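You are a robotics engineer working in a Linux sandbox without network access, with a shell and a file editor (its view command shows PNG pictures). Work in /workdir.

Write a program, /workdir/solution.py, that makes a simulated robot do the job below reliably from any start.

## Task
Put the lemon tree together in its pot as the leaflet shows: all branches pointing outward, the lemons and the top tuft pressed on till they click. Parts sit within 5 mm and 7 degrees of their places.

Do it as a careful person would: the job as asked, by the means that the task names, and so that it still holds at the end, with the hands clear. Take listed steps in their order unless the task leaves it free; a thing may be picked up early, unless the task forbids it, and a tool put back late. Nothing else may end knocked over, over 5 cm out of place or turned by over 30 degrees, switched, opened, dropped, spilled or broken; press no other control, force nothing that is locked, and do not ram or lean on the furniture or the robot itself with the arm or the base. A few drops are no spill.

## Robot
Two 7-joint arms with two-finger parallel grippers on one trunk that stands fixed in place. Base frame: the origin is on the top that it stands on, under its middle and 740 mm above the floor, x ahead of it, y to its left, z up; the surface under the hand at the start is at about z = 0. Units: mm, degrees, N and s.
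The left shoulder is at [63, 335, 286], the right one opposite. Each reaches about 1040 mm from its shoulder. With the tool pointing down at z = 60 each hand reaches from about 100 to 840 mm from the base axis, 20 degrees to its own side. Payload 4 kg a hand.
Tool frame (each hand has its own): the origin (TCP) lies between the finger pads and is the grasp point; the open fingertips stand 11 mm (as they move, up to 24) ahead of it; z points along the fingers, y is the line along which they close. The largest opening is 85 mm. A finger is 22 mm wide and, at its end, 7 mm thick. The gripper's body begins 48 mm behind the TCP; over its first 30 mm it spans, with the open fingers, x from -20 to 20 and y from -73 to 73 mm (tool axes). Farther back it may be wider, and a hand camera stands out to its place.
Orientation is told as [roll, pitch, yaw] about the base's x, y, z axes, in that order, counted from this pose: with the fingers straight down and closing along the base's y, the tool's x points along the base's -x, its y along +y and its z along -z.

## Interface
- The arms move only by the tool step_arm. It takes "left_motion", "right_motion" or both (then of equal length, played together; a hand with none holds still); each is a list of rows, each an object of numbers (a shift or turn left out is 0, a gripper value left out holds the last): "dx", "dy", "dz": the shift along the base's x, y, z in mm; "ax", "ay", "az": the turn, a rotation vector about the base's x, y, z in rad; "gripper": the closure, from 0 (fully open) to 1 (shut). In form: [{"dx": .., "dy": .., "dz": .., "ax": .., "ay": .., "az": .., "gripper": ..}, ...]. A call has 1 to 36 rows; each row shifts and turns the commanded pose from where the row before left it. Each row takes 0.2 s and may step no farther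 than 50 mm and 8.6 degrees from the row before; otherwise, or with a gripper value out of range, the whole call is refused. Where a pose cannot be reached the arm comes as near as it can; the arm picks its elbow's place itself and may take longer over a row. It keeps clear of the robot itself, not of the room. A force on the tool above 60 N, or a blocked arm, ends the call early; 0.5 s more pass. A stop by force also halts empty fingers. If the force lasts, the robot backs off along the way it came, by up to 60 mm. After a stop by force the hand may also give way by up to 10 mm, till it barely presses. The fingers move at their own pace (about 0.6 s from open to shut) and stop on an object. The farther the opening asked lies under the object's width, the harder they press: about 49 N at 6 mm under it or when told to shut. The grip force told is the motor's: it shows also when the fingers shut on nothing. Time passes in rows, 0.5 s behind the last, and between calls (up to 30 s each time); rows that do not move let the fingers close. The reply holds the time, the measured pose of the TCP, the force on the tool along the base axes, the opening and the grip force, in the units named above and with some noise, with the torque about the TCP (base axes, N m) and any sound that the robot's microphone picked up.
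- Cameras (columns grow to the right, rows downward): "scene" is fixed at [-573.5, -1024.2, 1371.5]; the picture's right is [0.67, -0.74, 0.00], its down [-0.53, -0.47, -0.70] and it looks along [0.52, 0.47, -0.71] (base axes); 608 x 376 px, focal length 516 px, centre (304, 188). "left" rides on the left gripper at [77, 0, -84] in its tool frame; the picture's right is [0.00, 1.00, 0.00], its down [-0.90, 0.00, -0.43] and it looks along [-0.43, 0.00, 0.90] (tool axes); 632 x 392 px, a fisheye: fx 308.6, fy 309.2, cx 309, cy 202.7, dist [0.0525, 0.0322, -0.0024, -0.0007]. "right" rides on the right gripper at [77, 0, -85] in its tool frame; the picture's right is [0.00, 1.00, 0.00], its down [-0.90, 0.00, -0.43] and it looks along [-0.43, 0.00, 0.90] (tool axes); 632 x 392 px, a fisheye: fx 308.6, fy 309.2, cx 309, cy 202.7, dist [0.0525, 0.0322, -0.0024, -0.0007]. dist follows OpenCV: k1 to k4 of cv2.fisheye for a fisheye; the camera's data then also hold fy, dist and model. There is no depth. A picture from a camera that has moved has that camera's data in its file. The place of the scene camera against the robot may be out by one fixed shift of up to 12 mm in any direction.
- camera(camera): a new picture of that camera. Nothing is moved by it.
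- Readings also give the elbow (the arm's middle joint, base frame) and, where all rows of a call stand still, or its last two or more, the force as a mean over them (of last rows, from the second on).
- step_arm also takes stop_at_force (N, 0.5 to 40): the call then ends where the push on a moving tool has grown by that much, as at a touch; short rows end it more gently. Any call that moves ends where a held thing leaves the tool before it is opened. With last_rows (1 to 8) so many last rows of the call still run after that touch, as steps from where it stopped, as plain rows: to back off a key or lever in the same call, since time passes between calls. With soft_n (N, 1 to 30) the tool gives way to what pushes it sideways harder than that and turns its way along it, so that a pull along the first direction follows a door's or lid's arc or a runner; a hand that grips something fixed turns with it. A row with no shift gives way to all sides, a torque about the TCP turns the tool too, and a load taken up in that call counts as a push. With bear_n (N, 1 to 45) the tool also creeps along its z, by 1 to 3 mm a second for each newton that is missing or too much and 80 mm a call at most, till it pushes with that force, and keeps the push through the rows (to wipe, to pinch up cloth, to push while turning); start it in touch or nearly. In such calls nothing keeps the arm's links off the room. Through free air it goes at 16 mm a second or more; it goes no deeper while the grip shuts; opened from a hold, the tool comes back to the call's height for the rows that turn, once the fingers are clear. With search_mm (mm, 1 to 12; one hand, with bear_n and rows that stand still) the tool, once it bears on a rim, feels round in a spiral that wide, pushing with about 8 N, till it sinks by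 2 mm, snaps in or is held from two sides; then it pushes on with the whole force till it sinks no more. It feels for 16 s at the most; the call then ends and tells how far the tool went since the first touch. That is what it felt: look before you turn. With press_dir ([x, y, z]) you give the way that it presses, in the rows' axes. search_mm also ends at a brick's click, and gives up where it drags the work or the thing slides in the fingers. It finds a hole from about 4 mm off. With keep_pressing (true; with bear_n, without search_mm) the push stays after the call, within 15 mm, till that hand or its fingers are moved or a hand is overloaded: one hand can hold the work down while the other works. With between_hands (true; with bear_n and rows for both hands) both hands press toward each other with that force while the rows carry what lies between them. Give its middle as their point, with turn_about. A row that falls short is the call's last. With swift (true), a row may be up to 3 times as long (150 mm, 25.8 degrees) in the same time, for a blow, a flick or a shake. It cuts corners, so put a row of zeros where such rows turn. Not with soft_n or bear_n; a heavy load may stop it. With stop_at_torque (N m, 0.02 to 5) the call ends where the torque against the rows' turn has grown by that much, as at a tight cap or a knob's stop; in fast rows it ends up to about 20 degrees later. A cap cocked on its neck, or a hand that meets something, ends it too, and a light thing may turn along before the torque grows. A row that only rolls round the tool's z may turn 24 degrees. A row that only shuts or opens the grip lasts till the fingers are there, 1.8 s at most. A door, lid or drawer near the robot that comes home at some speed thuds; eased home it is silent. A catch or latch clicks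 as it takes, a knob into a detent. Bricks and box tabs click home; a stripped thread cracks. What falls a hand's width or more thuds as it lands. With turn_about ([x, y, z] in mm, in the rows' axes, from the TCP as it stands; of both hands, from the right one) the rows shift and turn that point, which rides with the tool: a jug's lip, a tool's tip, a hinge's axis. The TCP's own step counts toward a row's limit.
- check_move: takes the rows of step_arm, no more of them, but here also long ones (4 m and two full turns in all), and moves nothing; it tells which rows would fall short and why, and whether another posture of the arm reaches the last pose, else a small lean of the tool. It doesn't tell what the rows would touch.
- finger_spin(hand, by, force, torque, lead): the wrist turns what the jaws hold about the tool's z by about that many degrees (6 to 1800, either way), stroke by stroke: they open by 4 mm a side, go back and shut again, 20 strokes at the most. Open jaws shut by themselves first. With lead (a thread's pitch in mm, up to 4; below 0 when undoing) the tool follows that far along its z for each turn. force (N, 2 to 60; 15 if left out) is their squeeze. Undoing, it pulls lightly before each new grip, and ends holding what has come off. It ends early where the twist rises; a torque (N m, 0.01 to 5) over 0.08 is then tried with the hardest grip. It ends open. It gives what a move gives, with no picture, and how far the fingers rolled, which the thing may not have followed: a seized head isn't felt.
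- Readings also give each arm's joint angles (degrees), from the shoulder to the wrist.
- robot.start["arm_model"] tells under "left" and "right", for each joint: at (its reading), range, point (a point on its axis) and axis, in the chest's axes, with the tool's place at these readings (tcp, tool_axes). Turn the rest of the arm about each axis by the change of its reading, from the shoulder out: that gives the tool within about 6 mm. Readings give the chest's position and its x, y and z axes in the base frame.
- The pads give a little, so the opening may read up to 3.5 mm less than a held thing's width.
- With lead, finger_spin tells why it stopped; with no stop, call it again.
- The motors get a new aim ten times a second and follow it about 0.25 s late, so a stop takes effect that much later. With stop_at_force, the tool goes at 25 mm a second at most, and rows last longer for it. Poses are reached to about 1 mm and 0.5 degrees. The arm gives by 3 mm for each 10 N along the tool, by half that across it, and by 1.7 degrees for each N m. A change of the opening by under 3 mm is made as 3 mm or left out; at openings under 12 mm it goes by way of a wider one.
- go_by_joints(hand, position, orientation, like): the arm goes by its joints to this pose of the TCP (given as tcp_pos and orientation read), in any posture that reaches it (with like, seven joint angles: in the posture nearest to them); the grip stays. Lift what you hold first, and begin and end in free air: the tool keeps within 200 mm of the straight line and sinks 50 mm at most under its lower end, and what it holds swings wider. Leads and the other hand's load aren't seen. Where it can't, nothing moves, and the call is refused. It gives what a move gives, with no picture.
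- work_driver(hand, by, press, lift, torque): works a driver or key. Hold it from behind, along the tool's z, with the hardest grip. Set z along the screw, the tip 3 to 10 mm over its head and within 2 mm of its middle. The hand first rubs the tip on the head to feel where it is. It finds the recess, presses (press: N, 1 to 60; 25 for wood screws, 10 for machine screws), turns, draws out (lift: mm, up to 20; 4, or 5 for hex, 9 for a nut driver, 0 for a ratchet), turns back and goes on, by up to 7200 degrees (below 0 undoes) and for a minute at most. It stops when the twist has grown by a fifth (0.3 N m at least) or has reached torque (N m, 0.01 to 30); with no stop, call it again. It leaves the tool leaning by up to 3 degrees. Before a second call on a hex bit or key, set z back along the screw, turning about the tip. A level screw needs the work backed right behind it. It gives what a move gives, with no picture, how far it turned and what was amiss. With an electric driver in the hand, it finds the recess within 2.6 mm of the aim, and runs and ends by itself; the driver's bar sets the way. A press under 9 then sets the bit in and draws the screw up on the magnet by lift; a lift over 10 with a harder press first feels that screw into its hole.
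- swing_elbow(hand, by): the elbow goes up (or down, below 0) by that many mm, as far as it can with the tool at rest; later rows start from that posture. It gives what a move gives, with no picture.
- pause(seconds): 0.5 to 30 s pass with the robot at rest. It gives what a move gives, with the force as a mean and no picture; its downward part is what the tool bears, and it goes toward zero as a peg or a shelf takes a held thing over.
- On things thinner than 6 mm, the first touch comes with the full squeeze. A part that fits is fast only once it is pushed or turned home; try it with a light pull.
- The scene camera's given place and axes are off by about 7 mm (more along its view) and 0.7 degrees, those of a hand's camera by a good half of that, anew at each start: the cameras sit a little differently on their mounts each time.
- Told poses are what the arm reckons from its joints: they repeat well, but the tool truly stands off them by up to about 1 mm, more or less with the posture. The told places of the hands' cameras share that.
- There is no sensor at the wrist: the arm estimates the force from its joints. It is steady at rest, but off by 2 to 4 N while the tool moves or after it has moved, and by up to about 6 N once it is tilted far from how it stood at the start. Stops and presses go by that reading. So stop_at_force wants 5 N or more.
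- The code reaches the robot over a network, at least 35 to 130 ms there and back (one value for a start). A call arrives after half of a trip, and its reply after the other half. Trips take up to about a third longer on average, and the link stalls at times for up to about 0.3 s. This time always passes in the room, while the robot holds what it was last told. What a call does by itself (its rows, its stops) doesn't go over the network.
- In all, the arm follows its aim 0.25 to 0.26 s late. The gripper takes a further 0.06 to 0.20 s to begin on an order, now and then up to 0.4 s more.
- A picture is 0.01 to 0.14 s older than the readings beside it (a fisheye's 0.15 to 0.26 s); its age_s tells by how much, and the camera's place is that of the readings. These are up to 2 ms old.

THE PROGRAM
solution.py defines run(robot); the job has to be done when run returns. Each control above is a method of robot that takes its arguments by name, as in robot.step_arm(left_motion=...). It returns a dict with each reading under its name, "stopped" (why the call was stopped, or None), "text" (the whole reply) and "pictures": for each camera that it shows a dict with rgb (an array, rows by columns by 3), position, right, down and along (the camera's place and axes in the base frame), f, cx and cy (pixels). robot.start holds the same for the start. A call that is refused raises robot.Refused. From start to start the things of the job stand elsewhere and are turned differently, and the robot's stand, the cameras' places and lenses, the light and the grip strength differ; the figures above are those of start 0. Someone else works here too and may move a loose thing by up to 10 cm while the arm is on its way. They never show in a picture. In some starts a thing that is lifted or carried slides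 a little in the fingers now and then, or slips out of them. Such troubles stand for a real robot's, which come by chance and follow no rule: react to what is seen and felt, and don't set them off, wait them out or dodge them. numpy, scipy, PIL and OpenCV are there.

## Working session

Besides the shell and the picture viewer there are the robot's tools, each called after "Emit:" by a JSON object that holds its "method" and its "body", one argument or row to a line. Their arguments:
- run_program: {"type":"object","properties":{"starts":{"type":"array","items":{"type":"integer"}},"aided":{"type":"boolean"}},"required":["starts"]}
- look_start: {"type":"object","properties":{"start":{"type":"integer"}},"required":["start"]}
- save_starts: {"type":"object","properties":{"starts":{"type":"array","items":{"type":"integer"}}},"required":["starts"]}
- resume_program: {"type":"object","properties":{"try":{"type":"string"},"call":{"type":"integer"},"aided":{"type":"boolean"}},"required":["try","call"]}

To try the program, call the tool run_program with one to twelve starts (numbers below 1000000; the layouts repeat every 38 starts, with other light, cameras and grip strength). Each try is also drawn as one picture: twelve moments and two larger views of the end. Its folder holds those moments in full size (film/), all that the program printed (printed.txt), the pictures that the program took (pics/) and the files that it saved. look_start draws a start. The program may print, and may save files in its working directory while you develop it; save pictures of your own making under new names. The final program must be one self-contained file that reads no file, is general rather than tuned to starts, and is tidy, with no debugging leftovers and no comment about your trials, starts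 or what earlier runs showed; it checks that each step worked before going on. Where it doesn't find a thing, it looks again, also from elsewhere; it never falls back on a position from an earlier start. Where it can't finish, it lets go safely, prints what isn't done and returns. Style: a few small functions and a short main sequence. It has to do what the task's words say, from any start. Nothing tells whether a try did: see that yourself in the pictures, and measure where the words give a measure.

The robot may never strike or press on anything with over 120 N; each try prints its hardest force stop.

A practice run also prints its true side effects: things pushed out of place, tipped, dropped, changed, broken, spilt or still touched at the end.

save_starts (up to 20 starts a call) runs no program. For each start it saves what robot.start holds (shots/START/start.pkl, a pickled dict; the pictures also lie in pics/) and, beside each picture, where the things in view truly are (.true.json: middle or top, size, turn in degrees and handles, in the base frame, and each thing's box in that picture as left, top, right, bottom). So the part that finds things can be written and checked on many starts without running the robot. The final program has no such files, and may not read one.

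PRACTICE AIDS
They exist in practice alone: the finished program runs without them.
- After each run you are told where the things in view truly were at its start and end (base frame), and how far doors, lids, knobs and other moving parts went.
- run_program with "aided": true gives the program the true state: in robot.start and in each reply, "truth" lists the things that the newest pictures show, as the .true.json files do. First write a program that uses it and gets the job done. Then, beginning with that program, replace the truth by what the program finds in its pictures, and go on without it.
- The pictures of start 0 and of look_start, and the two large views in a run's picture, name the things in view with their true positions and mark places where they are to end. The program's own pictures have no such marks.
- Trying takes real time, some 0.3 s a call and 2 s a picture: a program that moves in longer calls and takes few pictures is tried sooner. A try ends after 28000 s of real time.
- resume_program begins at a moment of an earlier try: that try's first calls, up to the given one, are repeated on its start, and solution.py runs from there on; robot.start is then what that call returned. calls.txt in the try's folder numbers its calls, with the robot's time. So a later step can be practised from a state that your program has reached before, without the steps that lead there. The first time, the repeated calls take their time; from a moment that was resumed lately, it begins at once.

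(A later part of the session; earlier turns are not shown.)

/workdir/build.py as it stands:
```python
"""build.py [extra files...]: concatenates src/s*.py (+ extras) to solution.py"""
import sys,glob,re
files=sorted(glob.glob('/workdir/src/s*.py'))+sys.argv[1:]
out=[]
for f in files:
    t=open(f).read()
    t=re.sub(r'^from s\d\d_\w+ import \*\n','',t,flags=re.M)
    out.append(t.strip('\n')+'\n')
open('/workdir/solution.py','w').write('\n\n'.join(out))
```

```bash
cd /workdir && python3 build.py && rm -rf tmp/src_017 && cp -r src tmp/src_017 && cp solution.py tmp/solution_017.py && grep -nE "truth|open\(|pickle|note\(|DEV" solution.py
```

```text
(no output)
```

Emit:
{"method": "run_program", "body": {
  "starts": [115,119,124,128],
  "aided": false
}}

```text
start 115: the program ran to its end; ended at 1774 s after 1049 calls; force stops 0; side effects: none; picture: runs/017_start115/film.png
truly, at the start (base frame, mm): painted pot middle [309.0, -52.0, 40.0], turned 22.0 degrees; thick trunk middle [252.0, -566.0, 17.0], turned -115.0 degrees; thin trunk middle [193.0, -97.0, 21.0], turned -108.0 degrees; long branch middle [127.0, 186.0, 20.0], turned -124.0 degrees; blossom sprig middle [259.0, -404.0, 20.0], turned -86.0 degrees; long branch middle [337.0, 243.0, 37.0], turned 90.0 degrees; blossom sprig middle [177.0, -268.0, 20.0], turned -26.0 degrees; long branch middle [423.0, 243.0, 37.0], turned 90.0 degrees; blossom sprig middle [520.0, -430.0, 45.0], turned -95.0 degrees; long branch middle [509.0, 243.0, 37.0], turned 90.0 degrees; blossom sprig middle [437.0, -608.0, 20.0], turned -9.0 degrees; imitation lemon middle [251.0, 90.0, 61.0], turned -90.0 degrees; imitation lemon middle [337.0, 90.0, 61.0], turned -90.0 degrees; imitation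 lemon middle [423.0, 90.0, 61.0], turned -90.0 degrees; imitation lemon middle [509.0, 90.0, 61.0], turned -90.0 degrees; leaf tuft middle [599.0, -292.0, 72.0], turned -95.0 degrees
truly, at the end (base frame, mm): painted pot middle [309.0, -52.0, 40.0], turned 22.0 degrees; thick trunk middle [309.0, -52.0, 96.0], turned -158.0 degrees; thin trunk middle [309.0, -52.0, 198.0], turned 22.0 degrees; long branch middle [337.0, -122.0, 159.0], turned -68.0 degrees; blossom sprig middle [364.0, -75.0, 235.0], turned -23.0 degrees; long branch middle [379.0, -24.0, 159.0], turned 22.0 degrees; blossom sprig middle [332.0, 3.0, 235.0], turned 67.0 degrees; long branch middle [239.0, -80.0, 159.0], turned -158.0 degrees; blossom sprig middle [255.0, -29.0, 235.0], turned 157.0 degrees; long branch middle [280.0, 18.0, 159.0], turned 112.0 degrees; blossom sprig middle [286.0, -107.0, 235.0], turned -113.0 degrees; imitation lemon middle [342.0, -134.0, 205.0], turned -114.0 degrees; imitation lemon middle [276.0, 30.0, 205.0], turned 117.0 degrees; imitation lemon middle [227.0, -85.0, 205.0], turned -107.0 degrees; imitation lemon middle [391.0, -19.0, 205.0], turned -39.0 degrees; leaf tuft middle [313.0, -48.0, 292.0], turned -128.0 degrees
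Trying again: the sprig did not go in.
Trying again: the sprig did not go in.
The tree is put together.

start 119: the program ran to its end; ended at 2044 s after 1144 calls; force stops 0; side effects: none; picture: runs/017_start119/film.png
truly, at the start (base frame, mm): painted pot middle [357.0, -106.0, 40.0], turned -176.0 degrees; thick trunk middle [640.0, -290.0, 17.0], turned 159.0 degrees; thin trunk middle [518.0, -104.0, 21.0], turned 31.0 degrees; long branch middle [157.0, -86.0, 20.0], turned -52.0 degrees; blossom sprig middle [163.0, -440.0, 20.0], turned -3.0 degrees; long branch middle [314.0, 338.0, 20.0], turned 127.0 degrees; blossom sprig middle [188.0, -274.0, 20.0], turned -118.0 degrees; long branch middle [66.0, 196.0, 20.0], turned -55.0 degrees; blossom sprig middle [418.0, -536.0, 20.0], turned 159.0 degrees; long branch middle [515.0, 216.0, 37.0], turned 87.0 degrees; blossom sprig middle [654.0, -464.0, 20.0], turned 19.0 degrees; imitation lemon middle [250.0, 78.0, 61.0], turned -93.0 degrees; imitation lemon middle [336.0, 73.0, 61.0], turned -93.0 degrees; imitation lemon middle [421.0, 69.0, 61.0], turned -93.0 degrees; imitation lemon middle [507.0, 64.0, 61.0], turned -93.0 degrees; leaf tuft middle [562.0, -281.0, 72.0], turned -90.0 degrees
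truly, at the end (base frame, mm): painted pot middle [357.0, -106.0, 40.0], turned -176.0 degrees; thick trunk middle [358.0, -106.0, 96.0], turned -86.0 degrees; thin trunk middle [358.0, -106.0, 198.0], turned 4.0 degrees; long branch middle [363.0, -181.0, 159.0], turned -86.0 degrees; blossom sprig middle [313.0, -67.0, 235.0], turned 139.0 degrees; long branch middle [282.0, -111.0, 159.0], turned -176.0 degrees; blossom sprig middle [397.0, -61.0, 235.0], turned 49.0 degrees; long branch middle [433.0, -101.0, 159.0], turned 4.0 degrees; blossom sprig middle [319.0, -151.0, 235.0], turned -131.0 degrees; long branch middle [352.0, -30.0, 159.0], turned 94.0 degrees; blossom sprig middle [402.0, -146.0, 235.0], turned -41.0 degrees; imitation lemon middle [446.0, -100.0, 205.0], turned 68.0 degrees; imitation lemon middle [364.0, -194.0, 205.0], turned -87.0 degrees; imitation lemon middle [269.0, -112.0, 205.0], turned -58.0 degrees; imitation lemon middle [351.0, -18.0, 205.0], turned 49.0 degrees; leaf tuft middle [359.0, -111.0, 292.0], turned 101.0 degrees
Trying again: the thin trunk is not where it was.
Trying again: the tuft does not show between the fingers.
The tree is put together.

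start 124: the program ran to its end; ended at 1965 s after 1130 calls; force stops 0; side effects: none; picture: runs/017_start124/film.png
truly, at the start (base frame, mm): painted pot middle [382.0, 63.0, 40.0], turned -1.0 degrees; thick trunk middle [226.0, -141.0, 17.0], turned -54.0 degrees; thin trunk middle [571.0, -83.0, 21.0], turned 128.0 degrees; long branch middle [222.0, 27.0, 20.0], turned -61.0 degrees; blossom sprig middle [217.0, -261.0, 20.0], turned -97.0 degrees; long branch middle [327.0, 364.0, 37.0], turned 101.0 degrees; blossom sprig middle [201.0, -393.0, 20.0], turned -16.0 degrees; long branch middle [411.0, 380.0, 37.0], turned 101.0 degrees; blossom sprig middle [364.0, -425.0, 20.0], turned 95.0 degrees; long branch middle [496.0, 396.0, 37.0], turned 101.0 degrees; blossom sprig middle [483.0, -453.0, 20.0], turned -85.0 degrees; imitation lemon middle [271.0, 198.0, 61.0], turned -79.0 degrees; imitation lemon middle [355.0, 214.0, 61.0], turned -79.0 degrees; imitation lemon middle [440.0, 230.0, 61.0], turned -79.0 degrees; imitation lemon middle [524.0, 246.0, 61.0], turned -79.0 degrees; leaf tuft middle [565.0, -179.0, 72.0], turned -94.0 degrees
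truly, at the end (base frame, mm): painted pot middle [382.0, 63.0, 40.0], turned -1.0 degrees; thick trunk middle [382.0, 62.0, 96.0], turned 89.0 degrees; thin trunk middle [382.0, 62.0, 198.0], turned -91.0 degrees; long branch middle [381.0, -13.0, 159.0], turned -91.0 degrees; blossom sprig middle [423.0, 20.0, 235.0], turned -46.0 degrees; long branch middle [306.0, 63.0, 159.0], turned 179.0 degrees; blossom sprig middle [340.0, 105.0, 235.0], turned 134.0 degrees; long branch middle [383.0, 138.0, 159.0], turned 89.0 degrees; blossom sprig middle [424.0, 104.0, 235.0], turned 44.0 degrees; long branch middle [457.0, 62.0, 159.0], turned -1.0 degrees; blossom sprig middle [339.0, 20.0, 235.0], turned -136.0 degrees; imitation lemon middle [294.0, 63.0, 205.0], turned -69.0 degrees; imitation lemon middle [383.0, 151.0, 205.0], turned 50.0 degrees; imitation lemon middle [381.0, -26.0, 205.0], turned -4.0 degrees; imitation lemon middle [470.0, 62.0, 205.0], turned -165.0 degrees; leaf tuft middle [387.0, 62.0, 292.0], turned 179.0 degrees
Trying again: no room to park the right arm.
Trying again: the sprig slipped out.
Trying again: the sprig slipped out.
The tree is put together.

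start 128: the program ran to its end; ended at 1752 s after 992 calls; force stops 0; side effects: none; picture: runs/017_start128/film.png
truly, at the start (base frame, mm): painted pot middle [462.0, -54.0, 40.0], turned -158.0 degrees; thick trunk middle [204.0, -207.0, 17.0], turned 71.0 degrees; thin trunk middle [175.0, -382.0, 21.0], turned 154.0 degrees; long branch middle [253.0, -57.0, 20.0], turned -104.0 degrees; blossom sprig middle [406.0, -504.0, 20.0], turned -31.0 degrees; long branch middle [265.0, 266.0, 37.0], turned 103.0 degrees; blossom sprig middle [381.0, -314.0, 36.0], turned -57.0 degrees; long branch middle [349.0, 285.0, 37.0], turned 103.0 degrees; blossom sprig middle [706.0, -294.0, 20.0], turned 132.0 degrees; long branch middle [432.0, 305.0, 37.0], turned 103.0 degrees; blossom sprig middle [594.0, -176.0, 20.0], turned 88.0 degrees; imitation lemon middle [216.0, 98.0, 61.0], turned -77.0 degrees; imitation lemon middle [300.0, 117.0, 61.0], turned -77.0 degrees; imitation lemon middle [383.0, 137.0, 61.0], turned -77.0 degrees; imitation lemon middle [467.0, 156.0, 61.0], turned -77.0 degrees; leaf tuft middle [490.0, -345.0, 72.0], turned -90.0 degrees
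truly, at the end (base frame, mm): painted pot middle [462.0, -54.0, 40.0], turned -158.0 degrees; thick trunk middle [462.0, -53.0, 96.0], turned 22.0 degrees; thin trunk middle [463.0, -53.0, 198.0], turned 112.0 degrees; long branch middle [392.0, -82.0, 159.0], turned -158.0 degrees; blossom sprig middle [408.0, -30.0, 235.0], turned 157.0 degrees; long branch middle [533.0, -25.0, 159.0], turned 22.0 degrees; blossom sprig middle [439.0, -108.0, 235.0], turned -113.0 degrees; long branch middle [491.0, -124.0, 159.0], turned -68.0 degrees; blossom sprig middle [517.0, -76.0, 235.0], turned -23.0 degrees; long branch middle [434.0, 17.0, 159.0], turned 112.0 degrees; blossom sprig middle [486.0, 1.0, 235.0], turned 67.0 degrees; imitation lemon middle [544.0, -21.0, 205.0], turned -11.0 degrees; imitation lemon middle [429.0, 28.0, 205.0], turned -66.0 degrees; imitation lemon middle [381.0, -87.0, 205.0], turned 178.0 degrees; imitation lemon middle [495.0, -135.0, 205.0], turned 77.0 degrees; leaf tuft middle [463.0, -48.0, 292.0], turned -99.0 degrees
Trying again: no place to look from.
The tree is put together.
```

View /workdir/runs/017_start124/film.png

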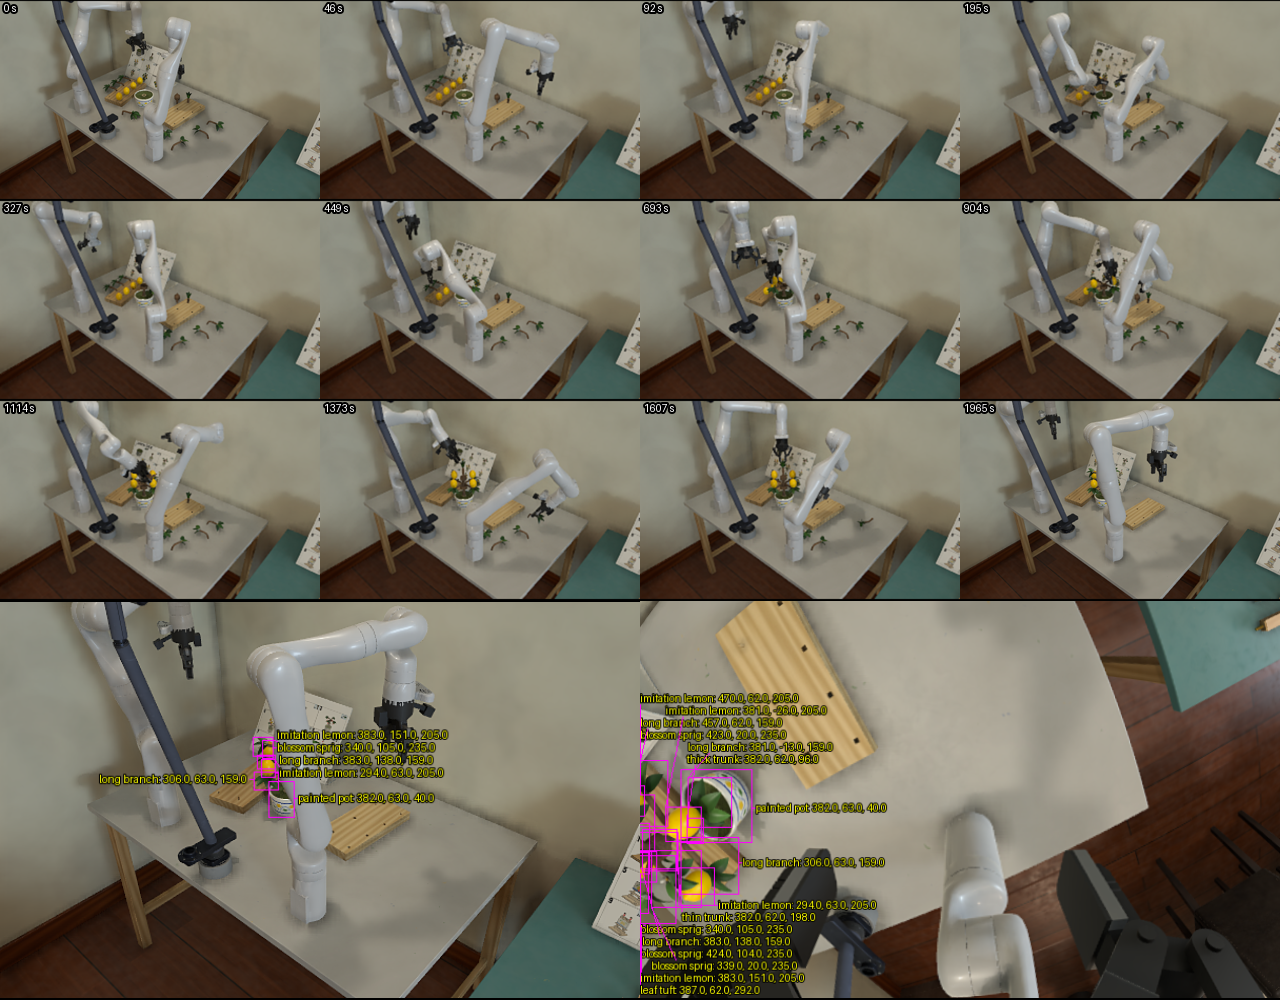

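```bash
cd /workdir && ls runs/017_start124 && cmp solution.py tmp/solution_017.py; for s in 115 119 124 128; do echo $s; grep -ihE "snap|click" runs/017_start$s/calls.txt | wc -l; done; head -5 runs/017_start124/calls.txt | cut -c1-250
```

```text
calls.txt
film
film.png
pics
printed.txt
solution.py
115
0
119
0
124
0
128
0
1 1.1 s pause
2 1.1 s camera
3 2.2 s pause
4 2.3 s camera
5 4.2 s go_by_joints
```

Emit:
{"method": "run_program", "body": {
  "starts": [20,21,22,23,24,25,26,27,28,29],
  "aided": false
}}

```text
start 20: the program ran to its end; ended at 1786 s after 1031 calls; force stops 0; side effects: none; picture: runs/018_start20/film.png
truly, at the start (base frame, mm): painted pot middle [362.0, -87.0, 40.0], turned -152.0 degrees; thick trunk middle [575.0, -239.0, 17.0], turned -74.0 degrees; thin trunk middle [496.0, -145.0, 21.0], turned 109.0 degrees; long branch middle [105.0, 193.0, 20.0], turned -149.0 degrees; blossom sprig middle [89.0, -462.0, 20.0], turned -104.0 degrees; long branch middle [334.0, 222.0, 37.0], turned 88.0 degrees; blossom sprig middle [156.0, -244.0, 20.0], turned 22.0 degrees; long branch middle [420.0, 218.0, 37.0], turned 88.0 degrees; blossom sprig middle [481.0, -541.0, 20.0], turned -169.0 degrees; long branch middle [506.0, 215.0, 37.0], turned 88.0 degrees; blossom sprig middle [588.0, -501.0, 37.0], turned 116.0 degrees; imitation lemon middle [243.0, 72.0, 61.0], turned -92.0 degrees; imitation lemon middle [329.0, 69.0, 61.0], turned -92.0 degrees; imitation lemon middle [414.0, 66.0, 61.0], turned -92.0 degrees; imitation lemon middle [500.0, 63.0, 61.0], turned -92.0 degrees; leaf tuft middle [563.0, -374.0, 72.0], turned -93.0 degrees
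truly, at the end (base frame, mm): painted pot middle [362.0, -87.0, 40.0], turned -152.0 degrees; thick trunk middle [362.0, -87.0, 96.0], turned -62.0 degrees; thin trunk middle [363.0, -87.0, 198.0], turned -152.0 degrees; long branch middle [429.0, -52.0, 159.0], turned 28.0 degrees; blossom sprig middle [420.0, -104.0, 235.0], turned -17.0 degrees; long branch middle [295.0, -122.0, 159.0], turned -152.0 degrees; blossom sprig middle [381.0, -30.0, 235.0], turned 73.0 degrees; long branch middle [398.0, -154.0, 159.0], turned -62.0 degrees; blossom sprig middle [345.0, -144.0, 235.0], turned -107.0 degrees; long branch middle [327.0, -20.0, 159.0], turned 118.0 degrees; blossom sprig middle [306.0, -69.0, 235.0], turned 163.0 degrees; imitation lemon middle [404.0, -165.0, 205.0], turned -166.0 degrees; imitation lemon middle [284.0, -128.0, 205.0], turned 178.0 degrees; imitation lemon middle [321.0, -9.0, 205.0], turned -178.0 degrees; imitation lemon middle [441.0, -46.0, 205.0], turned -171.0 degrees; leaf tuft middle [365.0, -92.0, 292.0], turned 119.0 degrees
Trying again: the sprig has slid in the fingers.
The tree is put together.

start 21: the program ran to its end; ended at 1734 s after 1008 calls; force stops 0; side effects: none; picture: runs/018_start21/film.png
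truly, at the start (base frame, mm): painted pot middle [219.0, -87.0, 40.0], turned 150.0 degrees; thick trunk middle [474.0, -266.0, 17.0], turned -101.0 degrees; thin trunk middle [217.0, -256.0, 21.0], turned 99.0 degrees; long branch middle [412.0, -103.0, 20.0], turned -66.0 degrees; blossom sprig middle [119.0, -470.0, 20.0], turned 62.0 degrees; long branch middle [264.0, 281.0, 37.0], turned 93.0 degrees; blossom sprig middle [293.0, -385.0, 37.0], turned -97.0 degrees; long branch middle [350.0, 286.0, 37.0], turned 93.0 degrees; blossom sprig middle [590.0, -151.0, 20.0], turned 80.0 degrees; long branch middle [436.0, 291.0, 37.0], turned 93.0 degrees; blossom sprig middle [518.0, -487.0, 18.0], turned 171.0 degrees; imitation lemon middle [187.0, 124.0, 61.0], turned -87.0 degrees; imitation lemon middle [273.0, 129.0, 61.0], turned -87.0 degrees; imitation lemon middle [359.0, 134.0, 61.0], turned -87.0 degrees; imitation lemon middle [444.0, 139.0, 61.0], turned -87.0 degrees; leaf tuft middle [438.0, -362.0, 72.0], turned -81.0 degrees
truly, at the end (base frame, mm): painted pot middle [219.0, -87.0, 40.0], turned 150.0 degrees; thick trunk middle [219.0, -87.0, 96.0], turned -30.0 degrees; thin trunk middle [219.0, -87.0, 198.0], turned -30.0 degrees; long branch middle [181.0, -152.0, 159.0], turned -120.0 degrees; blossom sprig middle [277.0, -72.0, 235.0], turned 15.0 degrees; long branch middle [257.0, -22.0, 159.0], turned 60.0 degrees; blossom sprig middle [204.0, -30.0, 235.0], turned 105.0 degrees; long branch middle [285.0, -125.0, 159.0], turned -30.0 degrees; blossom sprig middle [162.0, -102.0, 235.0], turned -165.0 degrees; long branch middle [154.0, -49.0, 159.0], turned 150.0 degrees; blossom sprig middle [234.0, -145.0, 235.0], turned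 -75.0 degrees; imitation lemon middle [263.0, -11.0, 205.0], turned 151.0 degrees; imitation lemon middle [295.0, -132.0, 205.0], turned 72.0 degrees; imitation lemon middle [143.0, -42.0, 205.0], turned 86.0 degrees; imitation lemon middle [175.0, -163.0, 205.0], turned -1.0 degrees; leaf tuft middle [217.0, -92.0, 292.0], turned 61.0 degrees
The tree is put together.

start 22: the program ran to its end; ended at 1739 s after 979 calls; force stops 0; side effects: none; picture: runs/018_start22/film.png
truly, at the start (base frame, mm): painted pot middle [405.0, -196.0, 40.0], turned -10.0 degrees; thick trunk middle [185.0, -518.0, 32.0], turned -116.0 degrees; thin trunk middle [385.0, -351.0, 21.0], turned -96.0 degrees; long branch middle [104.0, 187.0, 20.0], turned -5.0 degrees; blossom sprig middle [281.0, -693.0, 20.0], turned 48.0 degrees; long branch middle [368.0, 183.0, 20.0], turned -118.0 degrees; blossom sprig middle [653.0, -492.0, 20.0], turned -68.0 degrees; long branch middle [229.0, -250.0, 20.0], turned -103.0 degrees; blossom sprig middle [533.0, -668.0, 20.0], turned 146.0 degrees; long branch middle [512.0, 94.0, 37.0], turned 88.0 degrees; blossom sprig middle [475.0, -327.0, 20.0], turned 11.0 degrees; imitation lemon middle [247.0, -47.0, 61.0], turned -92.0 degrees; imitation lemon middle [333.0, -51.0, 61.0], turned -92.0 degrees; imitation lemon middle [419.0, -54.0, 61.0], turned -92.0 degrees; imitation lemon middle [505.0, -58.0, 61.0], turned -92.0 degrees; leaf tuft middle [489.0, -456.0, 72.0], turned -92.0 degrees
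truly, at the end (base frame, mm): painted pot middle [405.0, -196.0, 40.0], turned -10.0 degrees; thick trunk middle [404.0, -196.0, 96.0], turned -100.0 degrees; thin trunk middle [405.0, -196.0, 198.0], turned -10.0 degrees; long branch middle [330.0, -183.0, 159.0], turned 170.0 degrees; blossom sprig middle [439.0, -245.0, 235.0], turned -55.0 degrees; long branch middle [391.0, -271.0, 159.0], turned -100.0 degrees; blossom sprig middle [356.0, -230.0, 235.0], turned -145.0 degrees; long branch middle [479.0, -210.0, 159.0], turned -10.0 degrees; blossom sprig middle [371.0, -147.0, 235.0], turned 125.0 degrees; long branch middle [418.0, -122.0, 159.0], turned 80.0 degrees; blossom sprig middle [453.0, -162.0, 235.0], turned 35.0 degrees; imitation lemon middle [420.0, -110.0, 205.0], turned 113.0 degrees; imitation lemon middle [389.0, -283.0, 205.0], turned 46.0 degrees; imitation lemon middle [491.0, -212.0, 205.0], turned 81.0 degrees; imitation lemon middle [318.0, -181.0, 205.0], turned -142.0 degrees; leaf tuft middle [405.0, -191.0, 292.0], turned -100.0 degrees
Trying again: no room to park the right arm.
The tree is put together.

start 23: the program ran to its end; ended at 1899 s after 1088 calls; force stops 0; side effects: none; picture: runs/018_start23/film.png
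truly, at the start (base frame, mm): painted pot middle [479.0, -46.0, 40.0], turned 172.0 degrees; thick trunk middle [333.0, -14.0, 17.0], turned 55.0 degrees; thin trunk middle [175.0, -382.0, 21.0], turned -28.0 degrees; long branch middle [174.0, -130.0, 20.0], turned -126.0 degrees; blossom sprig middle [335.0, -580.0, 20.0], turned -175.0 degrees; long branch middle [95.0, 176.0, 20.0], turned -126.0 degrees; blossom sprig middle [333.0, -180.0, 20.0], turned -46.0 degrees; long branch middle [265.0, 322.0, 20.0], turned 64.0 degrees; blossom sprig middle [675.0, -220.0, 20.0], turned 113.0 degrees; long branch middle [495.0, 265.0, 37.0], turned 95.0 degrees; blossom sprig middle [494.0, -550.0, 20.0], turned -52.0 degrees; imitation lemon middle [250.0, 93.0, 61.0], turned -85.0 degrees; imitation lemon middle [335.0, 100.0, 61.0], turned -85.0 degrees; imitation lemon middle [421.0, 107.0, 61.0], turned -85.0 degrees; imitation lemon middle [507.0, 113.0, 61.0], turned -85.0 degrees; leaf tuft middle [490.0, -345.0, 72.0], turned -90.0 degrees
truly, at the end (base frame, mm): painted pot middle [479.0, -46.0, 40.0], turned 172.0 degrees; thick trunk middle [479.0, -46.0, 96.0], turned 172.0 degrees; thin trunk middle [479.0, -45.0, 198.0], turned 82.0 degrees; long branch middle [489.0, 29.0, 159.0], turned 82.0 degrees; blossom sprig middle [527.0, -9.0, 235.0], turned 37.0 degrees; long branch middle [468.0, -121.0, 159.0], turned -98.0 degrees; blossom sprig middle [432.0, -81.0, 235.0], turned -143.0 degrees; long branch middle [554.0, -56.0, 159.0], turned -8.0 degrees; blossom sprig middle [515.0, -93.0, 235.0], turned -53.0 degrees; long branch middle [404.0, -35.0, 159.0], turned 172.0 degrees; blossom sprig middle [443.0, 2.0, 235.0], turned 127.0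 degrees; imitation lemon middle [491.0, 42.0, 205.0], turned -156.0 degrees; imitation lemon middle [392.0, -33.0, 205.0], turned 94.0 degrees; imitation lemon middle [566.0, -58.0, 205.0], turned -28.0 degrees; imitation lemon middle [467.0, -133.0, 205.0], turned -102.0 degrees; leaf tuft middle [475.0, -42.0, 292.0], turned -37.0 degrees
Trying again: the tuft slipped out.
Trying again: the tuft is not where it was.
The tree is put together.

start 24: the program ran to its end; ended at 2043 s after 1147 calls; force stops 0; side effects: none; picture: runs/018_start24/film.png
truly, at the start (base frame, mm): painted pot middle [368.0, -118.0, 40.0], turned -76.0 degrees; thick trunk middle [375.0, -301.0, 17.0], turned -106.0 degrees; thin trunk middle [627.0, -267.0, 21.0], turned 15.0 degrees; long branch middle [168.0, -98.0, 20.0], turned -48.0 degrees; blossom sprig middle [318.0, -552.0, 20.0], turned -83.0 degrees; long branch middle [139.0, 168.0, 20.0], turned 61.0 degrees; blossom sprig middle [194.0, -238.0, 20.0], turned -104.0 degrees; long branch middle [357.0, 319.0, 20.0], turned -134.0 degrees; blossom sprig middle [475.0, -481.0, 37.0], turned 73.0 degrees; long branch middle [510.0, 225.0, 37.0], turned 89.0 degrees; blossom sprig middle [634.0, -443.0, 18.0], turned 106.0 degrees; imitation lemon middle [250.0, 76.0, 61.0], turned -91.0 degrees; imitation lemon middle [336.0, 75.0, 61.0], turned -91.0 degrees; imitation lemon middle [422.0, 74.0, 61.0], turned -91.0 degrees; imitation lemon middle [508.0, 73.0, 61.0], turned -91.0 degrees; leaf tuft middle [564.0, -357.0, 72.0], turned -89.0 degrees
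truly, at the end (base frame, mm): painted pot middle [368.0, -118.0, 40.0], turned -76.0 degrees; thick trunk middle [369.0, -119.0, 96.0], turned -76.0 degrees; thin trunk middle [369.0, -119.0, 198.0], turned -166.0 degrees; long branch middle [387.0, -192.0, 159.0], turned -76.0 degrees; blossom sprig middle [399.0, -67.0, 235.0], turned 59.0 degrees; long branch middle [350.0, -45.0, 159.0], turned 104.0 degrees; blossom sprig middle [338.0, -170.0, 235.0], turned -121.0 degrees; long branch middle [295.0, -137.0, 159.0], turned -166.0 degrees; blossom sprig middle [318.0, -88.0, 235.0], turned 149.0 degrees; long branch middle [442.0, -100.0, 159.0], turned 14.0 degrees; blossom sprig middle [420.0, -149.0, 235.0], turned -31.0 degrees; imitation lemon middle [347.0, -33.0, 205.0], turned -82.0 degrees; imitation lemon middle [454.0, -97.0, 205.0], turned -174.0 degrees; imitation lemon middle [390.0, -204.0, 205.0], turned -142.0 degrees; imitation lemon middle [283.0, -140.0, 205.0], turned 24.0 degrees; leaf tuft middle [368.0, -114.0, 292.0], turned -76.0 degrees
The tree is put together.

start 25: the program ran to its end; ended at 2040 s after 1146 calls; force stops 0; side effects: none; picture: runs/018_start25/film.png
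truly, at the start (base frame, mm): painted pot middle [453.0, 199.0, 40.0], turned 15.0 degrees; thick trunk middle [188.0, -206.0, 17.0], turned -99.0 degrees; thin trunk middle [140.0, 32.0, 21.0], turned -117.0 degrees; long branch middle [242.0, 587.0, 37.0], turned 70.0 degrees; blossom sprig middle [76.0, -76.0, 27.0], turned -118.0 degrees; long branch middle [322.0, 556.0, 37.0], turned 70.0 degrees; blossom sprig middle [158.0, 207.0, 20.0], turned 111.0 degrees; long branch middle [403.0, 526.0, 37.0], turned 70.0 degrees; blossom sprig middle [568.0, -1.0, 20.0], turned -36.0 degrees; long branch middle [483.0, 496.0, 37.0], turned 70.0 degrees; blossom sprig middle [308.0, -239.0, 27.0], turned -175.0 degrees; imitation lemon middle [188.0, 444.0, 61.0], turned -110.0 degrees; imitation lemon middle [269.0, 414.0, 61.0], turned -110.0 degrees; imitation lemon middle [350.0, 383.0, 61.0], turned -110.0 degrees; imitation lemon middle [430.0, 353.0, 61.0], turned -110.0 degrees; leaf tuft middle [436.0, -10.0, 72.0], turned -83.0 degrees
truly, at the end (base frame, mm): painted pot middle [453.0, 199.0, 40.0], turned 15.0 degrees; thick trunk middle [453.0, 198.0, 96.0], turned -165.0 degrees; thin trunk middle [454.0, 198.0, 198.0], turned -75.0 degrees; long branch middle [527.0, 218.0, 159.0], turned 15.0 degrees; blossom sprig middle [505.0, 168.0, 235.0], turned -30.0 degrees; long branch middle [434.0, 272.0, 159.0], turned 105.0 degrees; blossom sprig middle [402.0, 228.0, 235.0], turned 150.0 degrees; long branch middle [473.0, 125.0, 159.0], turned -75.0 degrees; blossom sprig middle [424.0, 147.0, 235.0], turned -120.0 degrees; long branch middle [380.0, 179.0, 159.0], turned -165.0 degrees; blossom sprig middle [484.0, 249.0, 235.0], turned 60.0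 degrees; imitation lemon middle [431.0, 284.0, 205.0], turned -118.0 degrees; imitation lemon middle [539.0, 221.0, 205.0], turned -161.0 degrees; imitation lemon middle [368.0, 176.0, 205.0], turned -138.0 degrees; imitation lemon middle [476.0, 113.0, 205.0], turned 24.0 degrees; leaf tuft middle [455.0, 203.0, 292.0], turned -105.0 degrees
Trying again: the thin trunk has shifted.
The tree is put together.

start 26: the program ran to its end; ended at 1752 s after 1015 calls; force stops 0; side effects: none; picture: runs/018_start26/film.png
truly, at the start (base frame, mm): painted pot middle [302.0, -143.0, 40.0], turned -1.0 degrees; thick trunk middle [152.0, -482.0, 17.0], turned -65.0 degrees; thin trunk middle [483.0, -59.0, 21.0], turned -161.0 degrees; long branch middle [92.0, 155.0, 20.0], turned 60.0 degrees; blossom sprig middle [-7.0, -171.0, 20.0], turned -28.0 degrees; long branch middle [287.0, 293.0, 37.0], turned 90.0 degrees; blossom sprig middle [319.0, -414.0, 45.0], turned -88.0 degrees; long branch middle [373.0, 293.0, 37.0], turned 90.0 degrees; blossom sprig middle [406.0, -503.0, 20.0], turned 88.0 degrees; long branch middle [459.0, 293.0, 37.0], turned 90.0 degrees; blossom sprig middle [619.0, -354.0, 20.0], turned 173.0 degrees; imitation lemon middle [201.0, 140.0, 61.0], turned -90.0 degrees; imitation lemon middle [287.0, 140.0, 61.0], turned -90.0 degrees; imitation lemon middle [373.0, 140.0, 61.0], turned -90.0 degrees; imitation lemon middle [459.0, 140.0, 61.0], turned -90.0 degrees; leaf tuft middle [468.0, -266.0, 72.0], turned -88.0 degrees
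truly, at the end (base frame, mm): painted pot middle [302.0, -143.0, 40.0], turned -1.0 degrees; thick trunk middle [302.0, -143.0, 96.0], turned -91.0 degrees; thin trunk middle [302.0, -143.0, 198.0], turned -1.0 degrees; long branch middle [304.0, -67.0, 159.0], turned 89.0 degrees; blossom sprig middle [346.0, -102.0, 235.0], turned 44.0 degrees; long branch middle [227.0, -141.0, 159.0], turned 179.0 degrees; blossom sprig middle [261.0, -99.0, 235.0], turned 134.0 degrees; long branch middle [301.0, -218.0, 159.0], turned -91.0 degrees; blossom sprig middle [259.0, -184.0, 235.0], turned -136.0 degrees; long branch middle [378.0, -145.0, 159.0], turned -1.0 degrees; blossom sprig middle [343.0, -186.0, 235.0], turned -46.0 degrees; imitation lemon middle [300.0, -231.0, 205.0], turned -91.0 degrees; imitation lemon middle [214.0, -141.0, 205.0], turned -50.0 degrees; imitation lemon middle [305.0, -55.0, 205.0], turned -169.0 degrees; imitation lemon middle [391.0, -145.0, 205.0], turned -87.0 degrees; leaf tuft middle [305.0, -138.0, 292.0], turned -122.0 degrees
The tree is put together.

start 27: the program ran to its end; ended at 1961 s after 1137 calls; force stops 0; side effects: none; picture: runs/018_start27/film.png
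truly, at the start (base frame, mm): painted pot middle [208.0, -71.0, 40.0], turned -136.0 degrees; thick trunk middle [342.0, -230.0, 56.0], turned -74.0 degrees; thin trunk middle [276.0, -267.0, 21.0], turned -80.0 degrees; long branch middle [180.0, 281.0, 37.0], turned 82.0 degrees; blossom sprig middle [271.0, -451.0, 37.0], turned 132.0 degrees; long branch middle [265.0, 268.0, 37.0], turned 82.0 degrees; blossom sprig middle [630.0, -327.0, 20.0], turned 49.0 degrees; long branch middle [350.0, 255.0, 37.0], turned 82.0 degrees; blossom sprig middle [450.0, -566.0, 18.0], turned -99.0 degrees; long branch middle [455.0, -115.0, 20.0], turned -114.0 degrees; blossom sprig middle [183.0, -576.0, 20.0], turned -73.0 degrees; imitation lemon middle [158.0, 130.0, 61.0], turned -98.0 degrees; imitation lemon middle [243.0, 117.0, 61.0], turned -98.0 degrees; imitation lemon middle [328.0, 105.0, 61.0], turned -98.0 degrees; imitation lemon middle [413.0, 92.0, 61.0], turned -98.0 degrees; leaf tuft middle [490.0, -345.0, 72.0], turned -90.0 degrees
truly, at the end (base frame, mm): painted pot middle [208.0, -71.0, 40.0], turned -136.0 degrees; thick trunk middle [208.0, -71.0, 96.0], turned 44.0 degrees; thin trunk middle [209.0, -71.0, 198.0], turned 44.0 degrees; long branch middle [263.0, -19.0, 159.0], turned 44.0 degrees; blossom sprig middle [207.0, -130.0, 235.0], turned -91.0 degrees; long branch middle [260.0, -126.0, 159.0], turned -46.0 degrees; blossom sprig middle [210.0, -11.0, 235.0], turned 89.0 degrees; long branch middle [153.0, -123.0, 159.0], turned -136.0 degrees; blossom sprig middle [268.0, -73.0, 235.0], turned -1.0 degrees; long branch middle [156.0, -16.0, 159.0], turned 134.0 degrees; blossom sprig middle [149.0, -69.0, 235.0], turned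 179.0 degrees; imitation lemon middle [147.0, -7.0, 205.0], turned 141.0 degrees; imitation lemon middle [269.0, -135.0, 205.0], turned -6.0 degrees; imitation lemon middle [272.0, -10.0, 205.0], turned 146.0 degrees; imitation lemon middle [144.0, -132.0, 205.0], turned 3.0 degrees; leaf tuft middle [210.0, -76.0, 292.0], turned 103.0 degrees
Trying again: the fingers did not get round the thin trunk.
Trying again: the fingers did not get round the thin trunk.
Trying again: the sprig is not where it was.
Trying again: the sprig is not where it was.
The tree is put together.

start 28: the program ran to its end; ended at 1950 s after 1056 calls; force stops 0; side effects: none; picture: runs/018_start28/film.png
truly, at the start (base frame, mm): painted pot middle [427.0, 116.0, 40.0], turned 86.0 degrees; thick trunk middle [492.0, -19.0, 17.0], turned -101.0 degrees; thin trunk middle [605.0, -157.0, 21.0], turned -178.0 degrees; long branch middle [176.0, 582.0, 20.0], turned -30.0 degrees; blossom sprig middle [239.0, 96.0, 20.0], turned 40.0 degrees; long branch middle [315.0, 508.0, 37.0], turned 88.0 degrees; blossom sprig middle [173.0, -271.0, 20.0], turned -100.0 degrees; long branch middle [401.0, 505.0, 37.0], turned 88.0 degrees; blossom sprig middle [152.0, -37.0, 20.0], turned 50.0 degrees; long branch middle [438.0, 246.0, 20.0], turned -178.0 degrees; blossom sprig middle [598.0, 21.0, 20.0], turned -31.0 degrees; imitation lemon middle [224.0, 358.0, 61.0], turned -92.0 degrees; imitation lemon middle [310.0, 355.0, 61.0], turned -92.0 degrees; imitation lemon middle [396.0, 353.0, 61.0], turned -92.0 degrees; imitation lemon middle [482.0, 350.0, 61.0], turned -92.0 degrees; leaf tuft middle [490.0, -95.0, 72.0], turned -90.0 degrees
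truly, at the end (base frame, mm): painted pot middle [427.0, 116.0, 40.0], turned 86.0 degrees; thick trunk middle [427.0, 116.0, 96.0], turned 176.0 degrees; thin trunk middle [427.0, 116.0, 198.0], turned 176.0 degrees; long branch middle [422.0, 41.0, 159.0], turned -94.0 degrees; blossom sprig middle [472.0, 156.0, 235.0], turned 41.0 degrees; long branch middle [503.0, 111.0, 159.0], turned -4.0 degrees; blossom sprig middle [388.0, 161.0, 235.0], turned 131.0 degrees; long branch middle [352.0, 121.0, 159.0], turned 176.0 degrees; blossom sprig middle [466.0, 72.0, 235.0], turned -49.0 degrees; long branch middle [432.0, 192.0, 159.0], turned 86.0 degrees; blossom sprig middle [383.0, 77.0, 235.0], turned -139.0 degrees; imitation lemon middle [433.0, 204.0, 205.0], turned 167.0 degrees; imitation lemon middle [515.0, 111.0, 205.0], turned -173.0 degrees; imitation lemon middle [421.0, 28.0, 205.0], turned 13.0 degrees; imitation lemon middle [339.0, 122.0, 205.0], turned 43.0 degrees; leaf tuft middle [425.0, 121.0, 292.0], turned -63.0 degrees
Trying again: the branch is not where it was.
The tree is put together.

start 29: the program ran to its end; ended at 2170 s after 1143 calls; force stops 0; side effects: none; picture: runs/018_start29/film.png
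truly, at the start (base frame, mm): painted pot middle [380.0, -192.0, 40.0], turned -172.0 degrees; thick trunk middle [350.0, -682.0, 17.0], turned 65.0 degrees; thin trunk middle [532.0, -221.0, 21.0], turned 158.0 degrees; long branch middle [139.0, 149.0, 20.0], turned 79.0 degrees; blossom sprig middle [64.0, -572.0, 20.0], turned 107.0 degrees; long branch middle [181.0, -144.0, 20.0], turned -68.0 degrees; blossom sprig middle [254.0, -347.0, 20.0], turned 22.0 degrees; long branch middle [312.0, 244.0, 20.0], turned 143.0 degrees; blossom sprig middle [416.0, -332.0, 20.0], turned 168.0 degrees; long branch middle [512.0, 157.0, 37.0], turned 91.0 degrees; blossom sprig middle [545.0, -697.0, 20.0], turned 149.0 degrees; imitation lemon middle [256.0, 1.0, 61.0], turned -89.0 degrees; imitation lemon middle [342.0, 2.0, 61.0], turned -89.0 degrees; imitation lemon middle [428.0, 3.0, 61.0], turned -89.0 degrees; imitation lemon middle [514.0, 4.0, 61.0], turned -89.0 degrees; leaf tuft middle [583.0, -450.0, 72.0], turned -87.0 degrees
truly, at the end (base frame, mm): painted pot middle [366.0, -197.0, 40.0], turned -156.0 degrees; thick trunk middle [366.0, -198.0, 96.0], turned 24.0 degrees; thin trunk middle [366.0, -198.0, 198.0], turned -156.0 degrees; long branch middle [335.0, -129.0, 159.0], turned 114.0 degrees; blossom sprig middle [345.0, -254.0, 235.0], turned -111.0 degrees; long branch middle [435.0, -166.0, 159.0], turned 24.0 degrees; blossom sprig middle [310.0, -177.0, 235.0], turned 159.0 degrees; long branch middle [397.0, -267.0, 159.0], turned -66.0 degrees; blossom sprig middle [387.0, -142.0, 235.0], turned 69.0 degrees; long branch middle [297.0, -229.0, 159.0], turned -156.0 degrees; blossom sprig middle [422.0, -219.0, 235.0], turned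 -21.0 degrees; imitation lemon middle [402.0, -278.0, 205.0], turned 116.0 degrees; imitation lemon middle [446.0, -161.0, 205.0], turned -71.0 degrees; imitation lemon middle [286.0, -234.0, 205.0], turned 49.0 degrees; imitation lemon middle [330.0, -117.0, 205.0], turned 75.0 degrees; leaf tuft middle [361.0, -197.0, 292.0], turned -6.0 degrees
Trying again: the thin trunk is not where it was.
Trying again: the pot is not where it was.
The tree is put together.
```

```bash
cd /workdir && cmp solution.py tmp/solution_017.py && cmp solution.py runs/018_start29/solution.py
cat > t73.py <<'EOF'
import numpy as np
# true end poses of run 018: pot, thick, thin (x,y,turn); branches, sprigs (x,y,turn); lemons, tuft (x,y)
E={20:((362,-87,-152),(362,-87,-62),(363,-87,-152),[(429,-52,28),(295,-122,-152),(398,-154,-62),(327,-20,118)],[(420,-104,-17),(381,-30,73),(345,-144,-107),(306,-69,163)],[(404,-165),(284,-128),(321,-9),(441,-46)],(365,-92,119)),
21:((219,-87,150),(219,-87,-30),(219,-87,-30),[(181,-152,-120),(257,-22,60),(285,-125,-30),(154,-49,150)],[(277,-72,15),(204,-30,105),(162,-102,-165),(234,-145,-75)],[(263,-11),(295,-132),(143,-42),(175,-163)],(217,-92,61)),
22:((405,-196,-10),(404,-196,-100),(405,-196,-10),[(330,-183,170),(391,-271,-100),(479,-210,-10),(418,-122,80)],[(439,-245,-55),(356,-230,-145),(371,-147,125),(453,-162,35)],[(420,-110),(389,-283),(491,-212),(318,-181)],(405,-191,-100)),
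23:((479,-46,172),(479,-46,172),(479,-45,82),[(489,29,82),(468,-121,-98),(554,-56,-8),(404,-35,172)],[(527,-9,37),(432,-81,-143),(515,-93,-53),(443,2,127)],[(491,42),(392,-33),(566,-58),(467,-133)],(475,-42,-37)),
24:((368,-118,-76),(369,-119,-76),(369,-119,-166),[(387,-192,-76),(350,-45,104),(295,-137,-166),(442,-100,14)],[(399,-67,59),(338,-170,-121),(318,-88,149),(420,-149,-31)],[(347,-33),(454,-97),(390,-204),(283,-140)],(368,-114,-76)),
25:((453,199,15),(453,198,-165),(454,198,-75),[(527,218,15),(434,272,105),(473,125,-75),(380,179,-165)],[(505,168,-30),(402,228,150),(424,147,-120),(484,249,60)],[(431,284),(539,221),(368,176),(476,113)],(455,203,-105)),
26:((302,-143,-1),(302,-143,-91),(302,-143,-1),[(304,-67,89),(227,-141,179),(301,-218,-91),(378,-145,-1)],[(346,-102,44),(261,-99,134),(259,-184,-136),(343,-186,-46)],[(300,-231),(214,-141),(305,-55),(391,-145)],(305,-138,-122)),
27:((208,-71,-136),(208,-71,44),(209,-71,44),[(263,-19,44),(260,-126,-46),(153,-123,-136),(156,-16,134)],[(207,-130,-91),(210,-11,89),(268,-73,-1),(149,-69,179)],[(147,-7),(269,-135),(272,-10),(144,-132)],(210,-76,103)),
28:((427,116,86),(427,116,176),(427,116,176),[(422,41,-94),(503,111,-4),(352,121,176),(432,192,86)],[(472,156,41),(388,161,131),(466,72,-49),(383,77,-139)],[(433,204),(515,111),(421,28),(339,122)],(425,121,-63)),
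29:((366,-197,-156),(366,-198,24),(366,-198,-156),[(335,-129,114),(435,-166,24),(397,-267,-66),(297,-229,-156)],[(345,-254,-111),(310,-177,159),(387,-142,69),(422,-219,-21)],[(402,-278),(446,-161),(286,-234),(330,-117)],(361,-197,-6))}
w=lambda a,p:(a+p/2)%p-p/2; d=lambda a:np.array([np.cos(np.radians(a)),np.sin(np.radians(a))])
for s,(pot,tk,tn,B,S,L,T) in E.items():
    c=np.array(pot[:2]); mm=[np.hypot(*(np.array(t[:2])-c)) for t in (tk,tn)]; dg=[abs(w(t[2]-pot[2],90)) for t in (tk,tn)]
    for P,r,o in ((B,75.5,0),(S,59.5,45),(L,88.3,0)):
        ks=set()
        for p in P:
            k=min(range(4),key=lambda k:np.hypot(*(p[:2]-c-r*d(pot[2]+o+90*k)))); ks.add(k); mm.append(np.hypot(*(p[:2]-c-r*d(pot[2]+o+90*k))))
            if len(p)>2: dg.append(abs(w(p[2]-pot[2]-o-90*k,360)))
        assert len(ks)==4
    mm.append(np.hypot(*(T[:2]-c+5.2*d(T[2]))))
    print(s,f'worst {max(mm):.1f} mm, {max(dg):.0f} deg')
EOF
python3 t73.py; python3 - <<'EOF'
import glob,cv2,numpy as np
ims=[]
for s in range(20,30):
    P=sorted(glob.glob(f'/workdir/runs/018_start{s}/pics/*.png'),key=lambda p:int(p.split('/')[-1].split('_')[0]))
    im=cv2.resize(cv2.imread(P[-2]),(400,248)); cv2.putText(im,str(s),(4,20),0,.7,(0,0,255),2); ims.append(im)
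ims+=[ims[0]*0]*2
cv2.imwrite('/workdir/v/a.png',np.vstack([np.hstack(ims[i:i+4]) for i in (0,4,8)]))
EOF
```

```text
20 worst 1.6 mm, 0 deg
21 worst 1.0 mm, 0 deg
22 worst 1.2 mm, 0 deg
23 worst 1.3 mm, 0 deg
24 worst 1.6 mm, 0 deg
25 worst 2.0 mm, 0 deg
26 worst 1.5 mm, 0 deg
27 worst 1.1 mm, 0 deg
28 worst 1.2 mm, 0 deg
29 worst 1.5 mm, 0 deg
```

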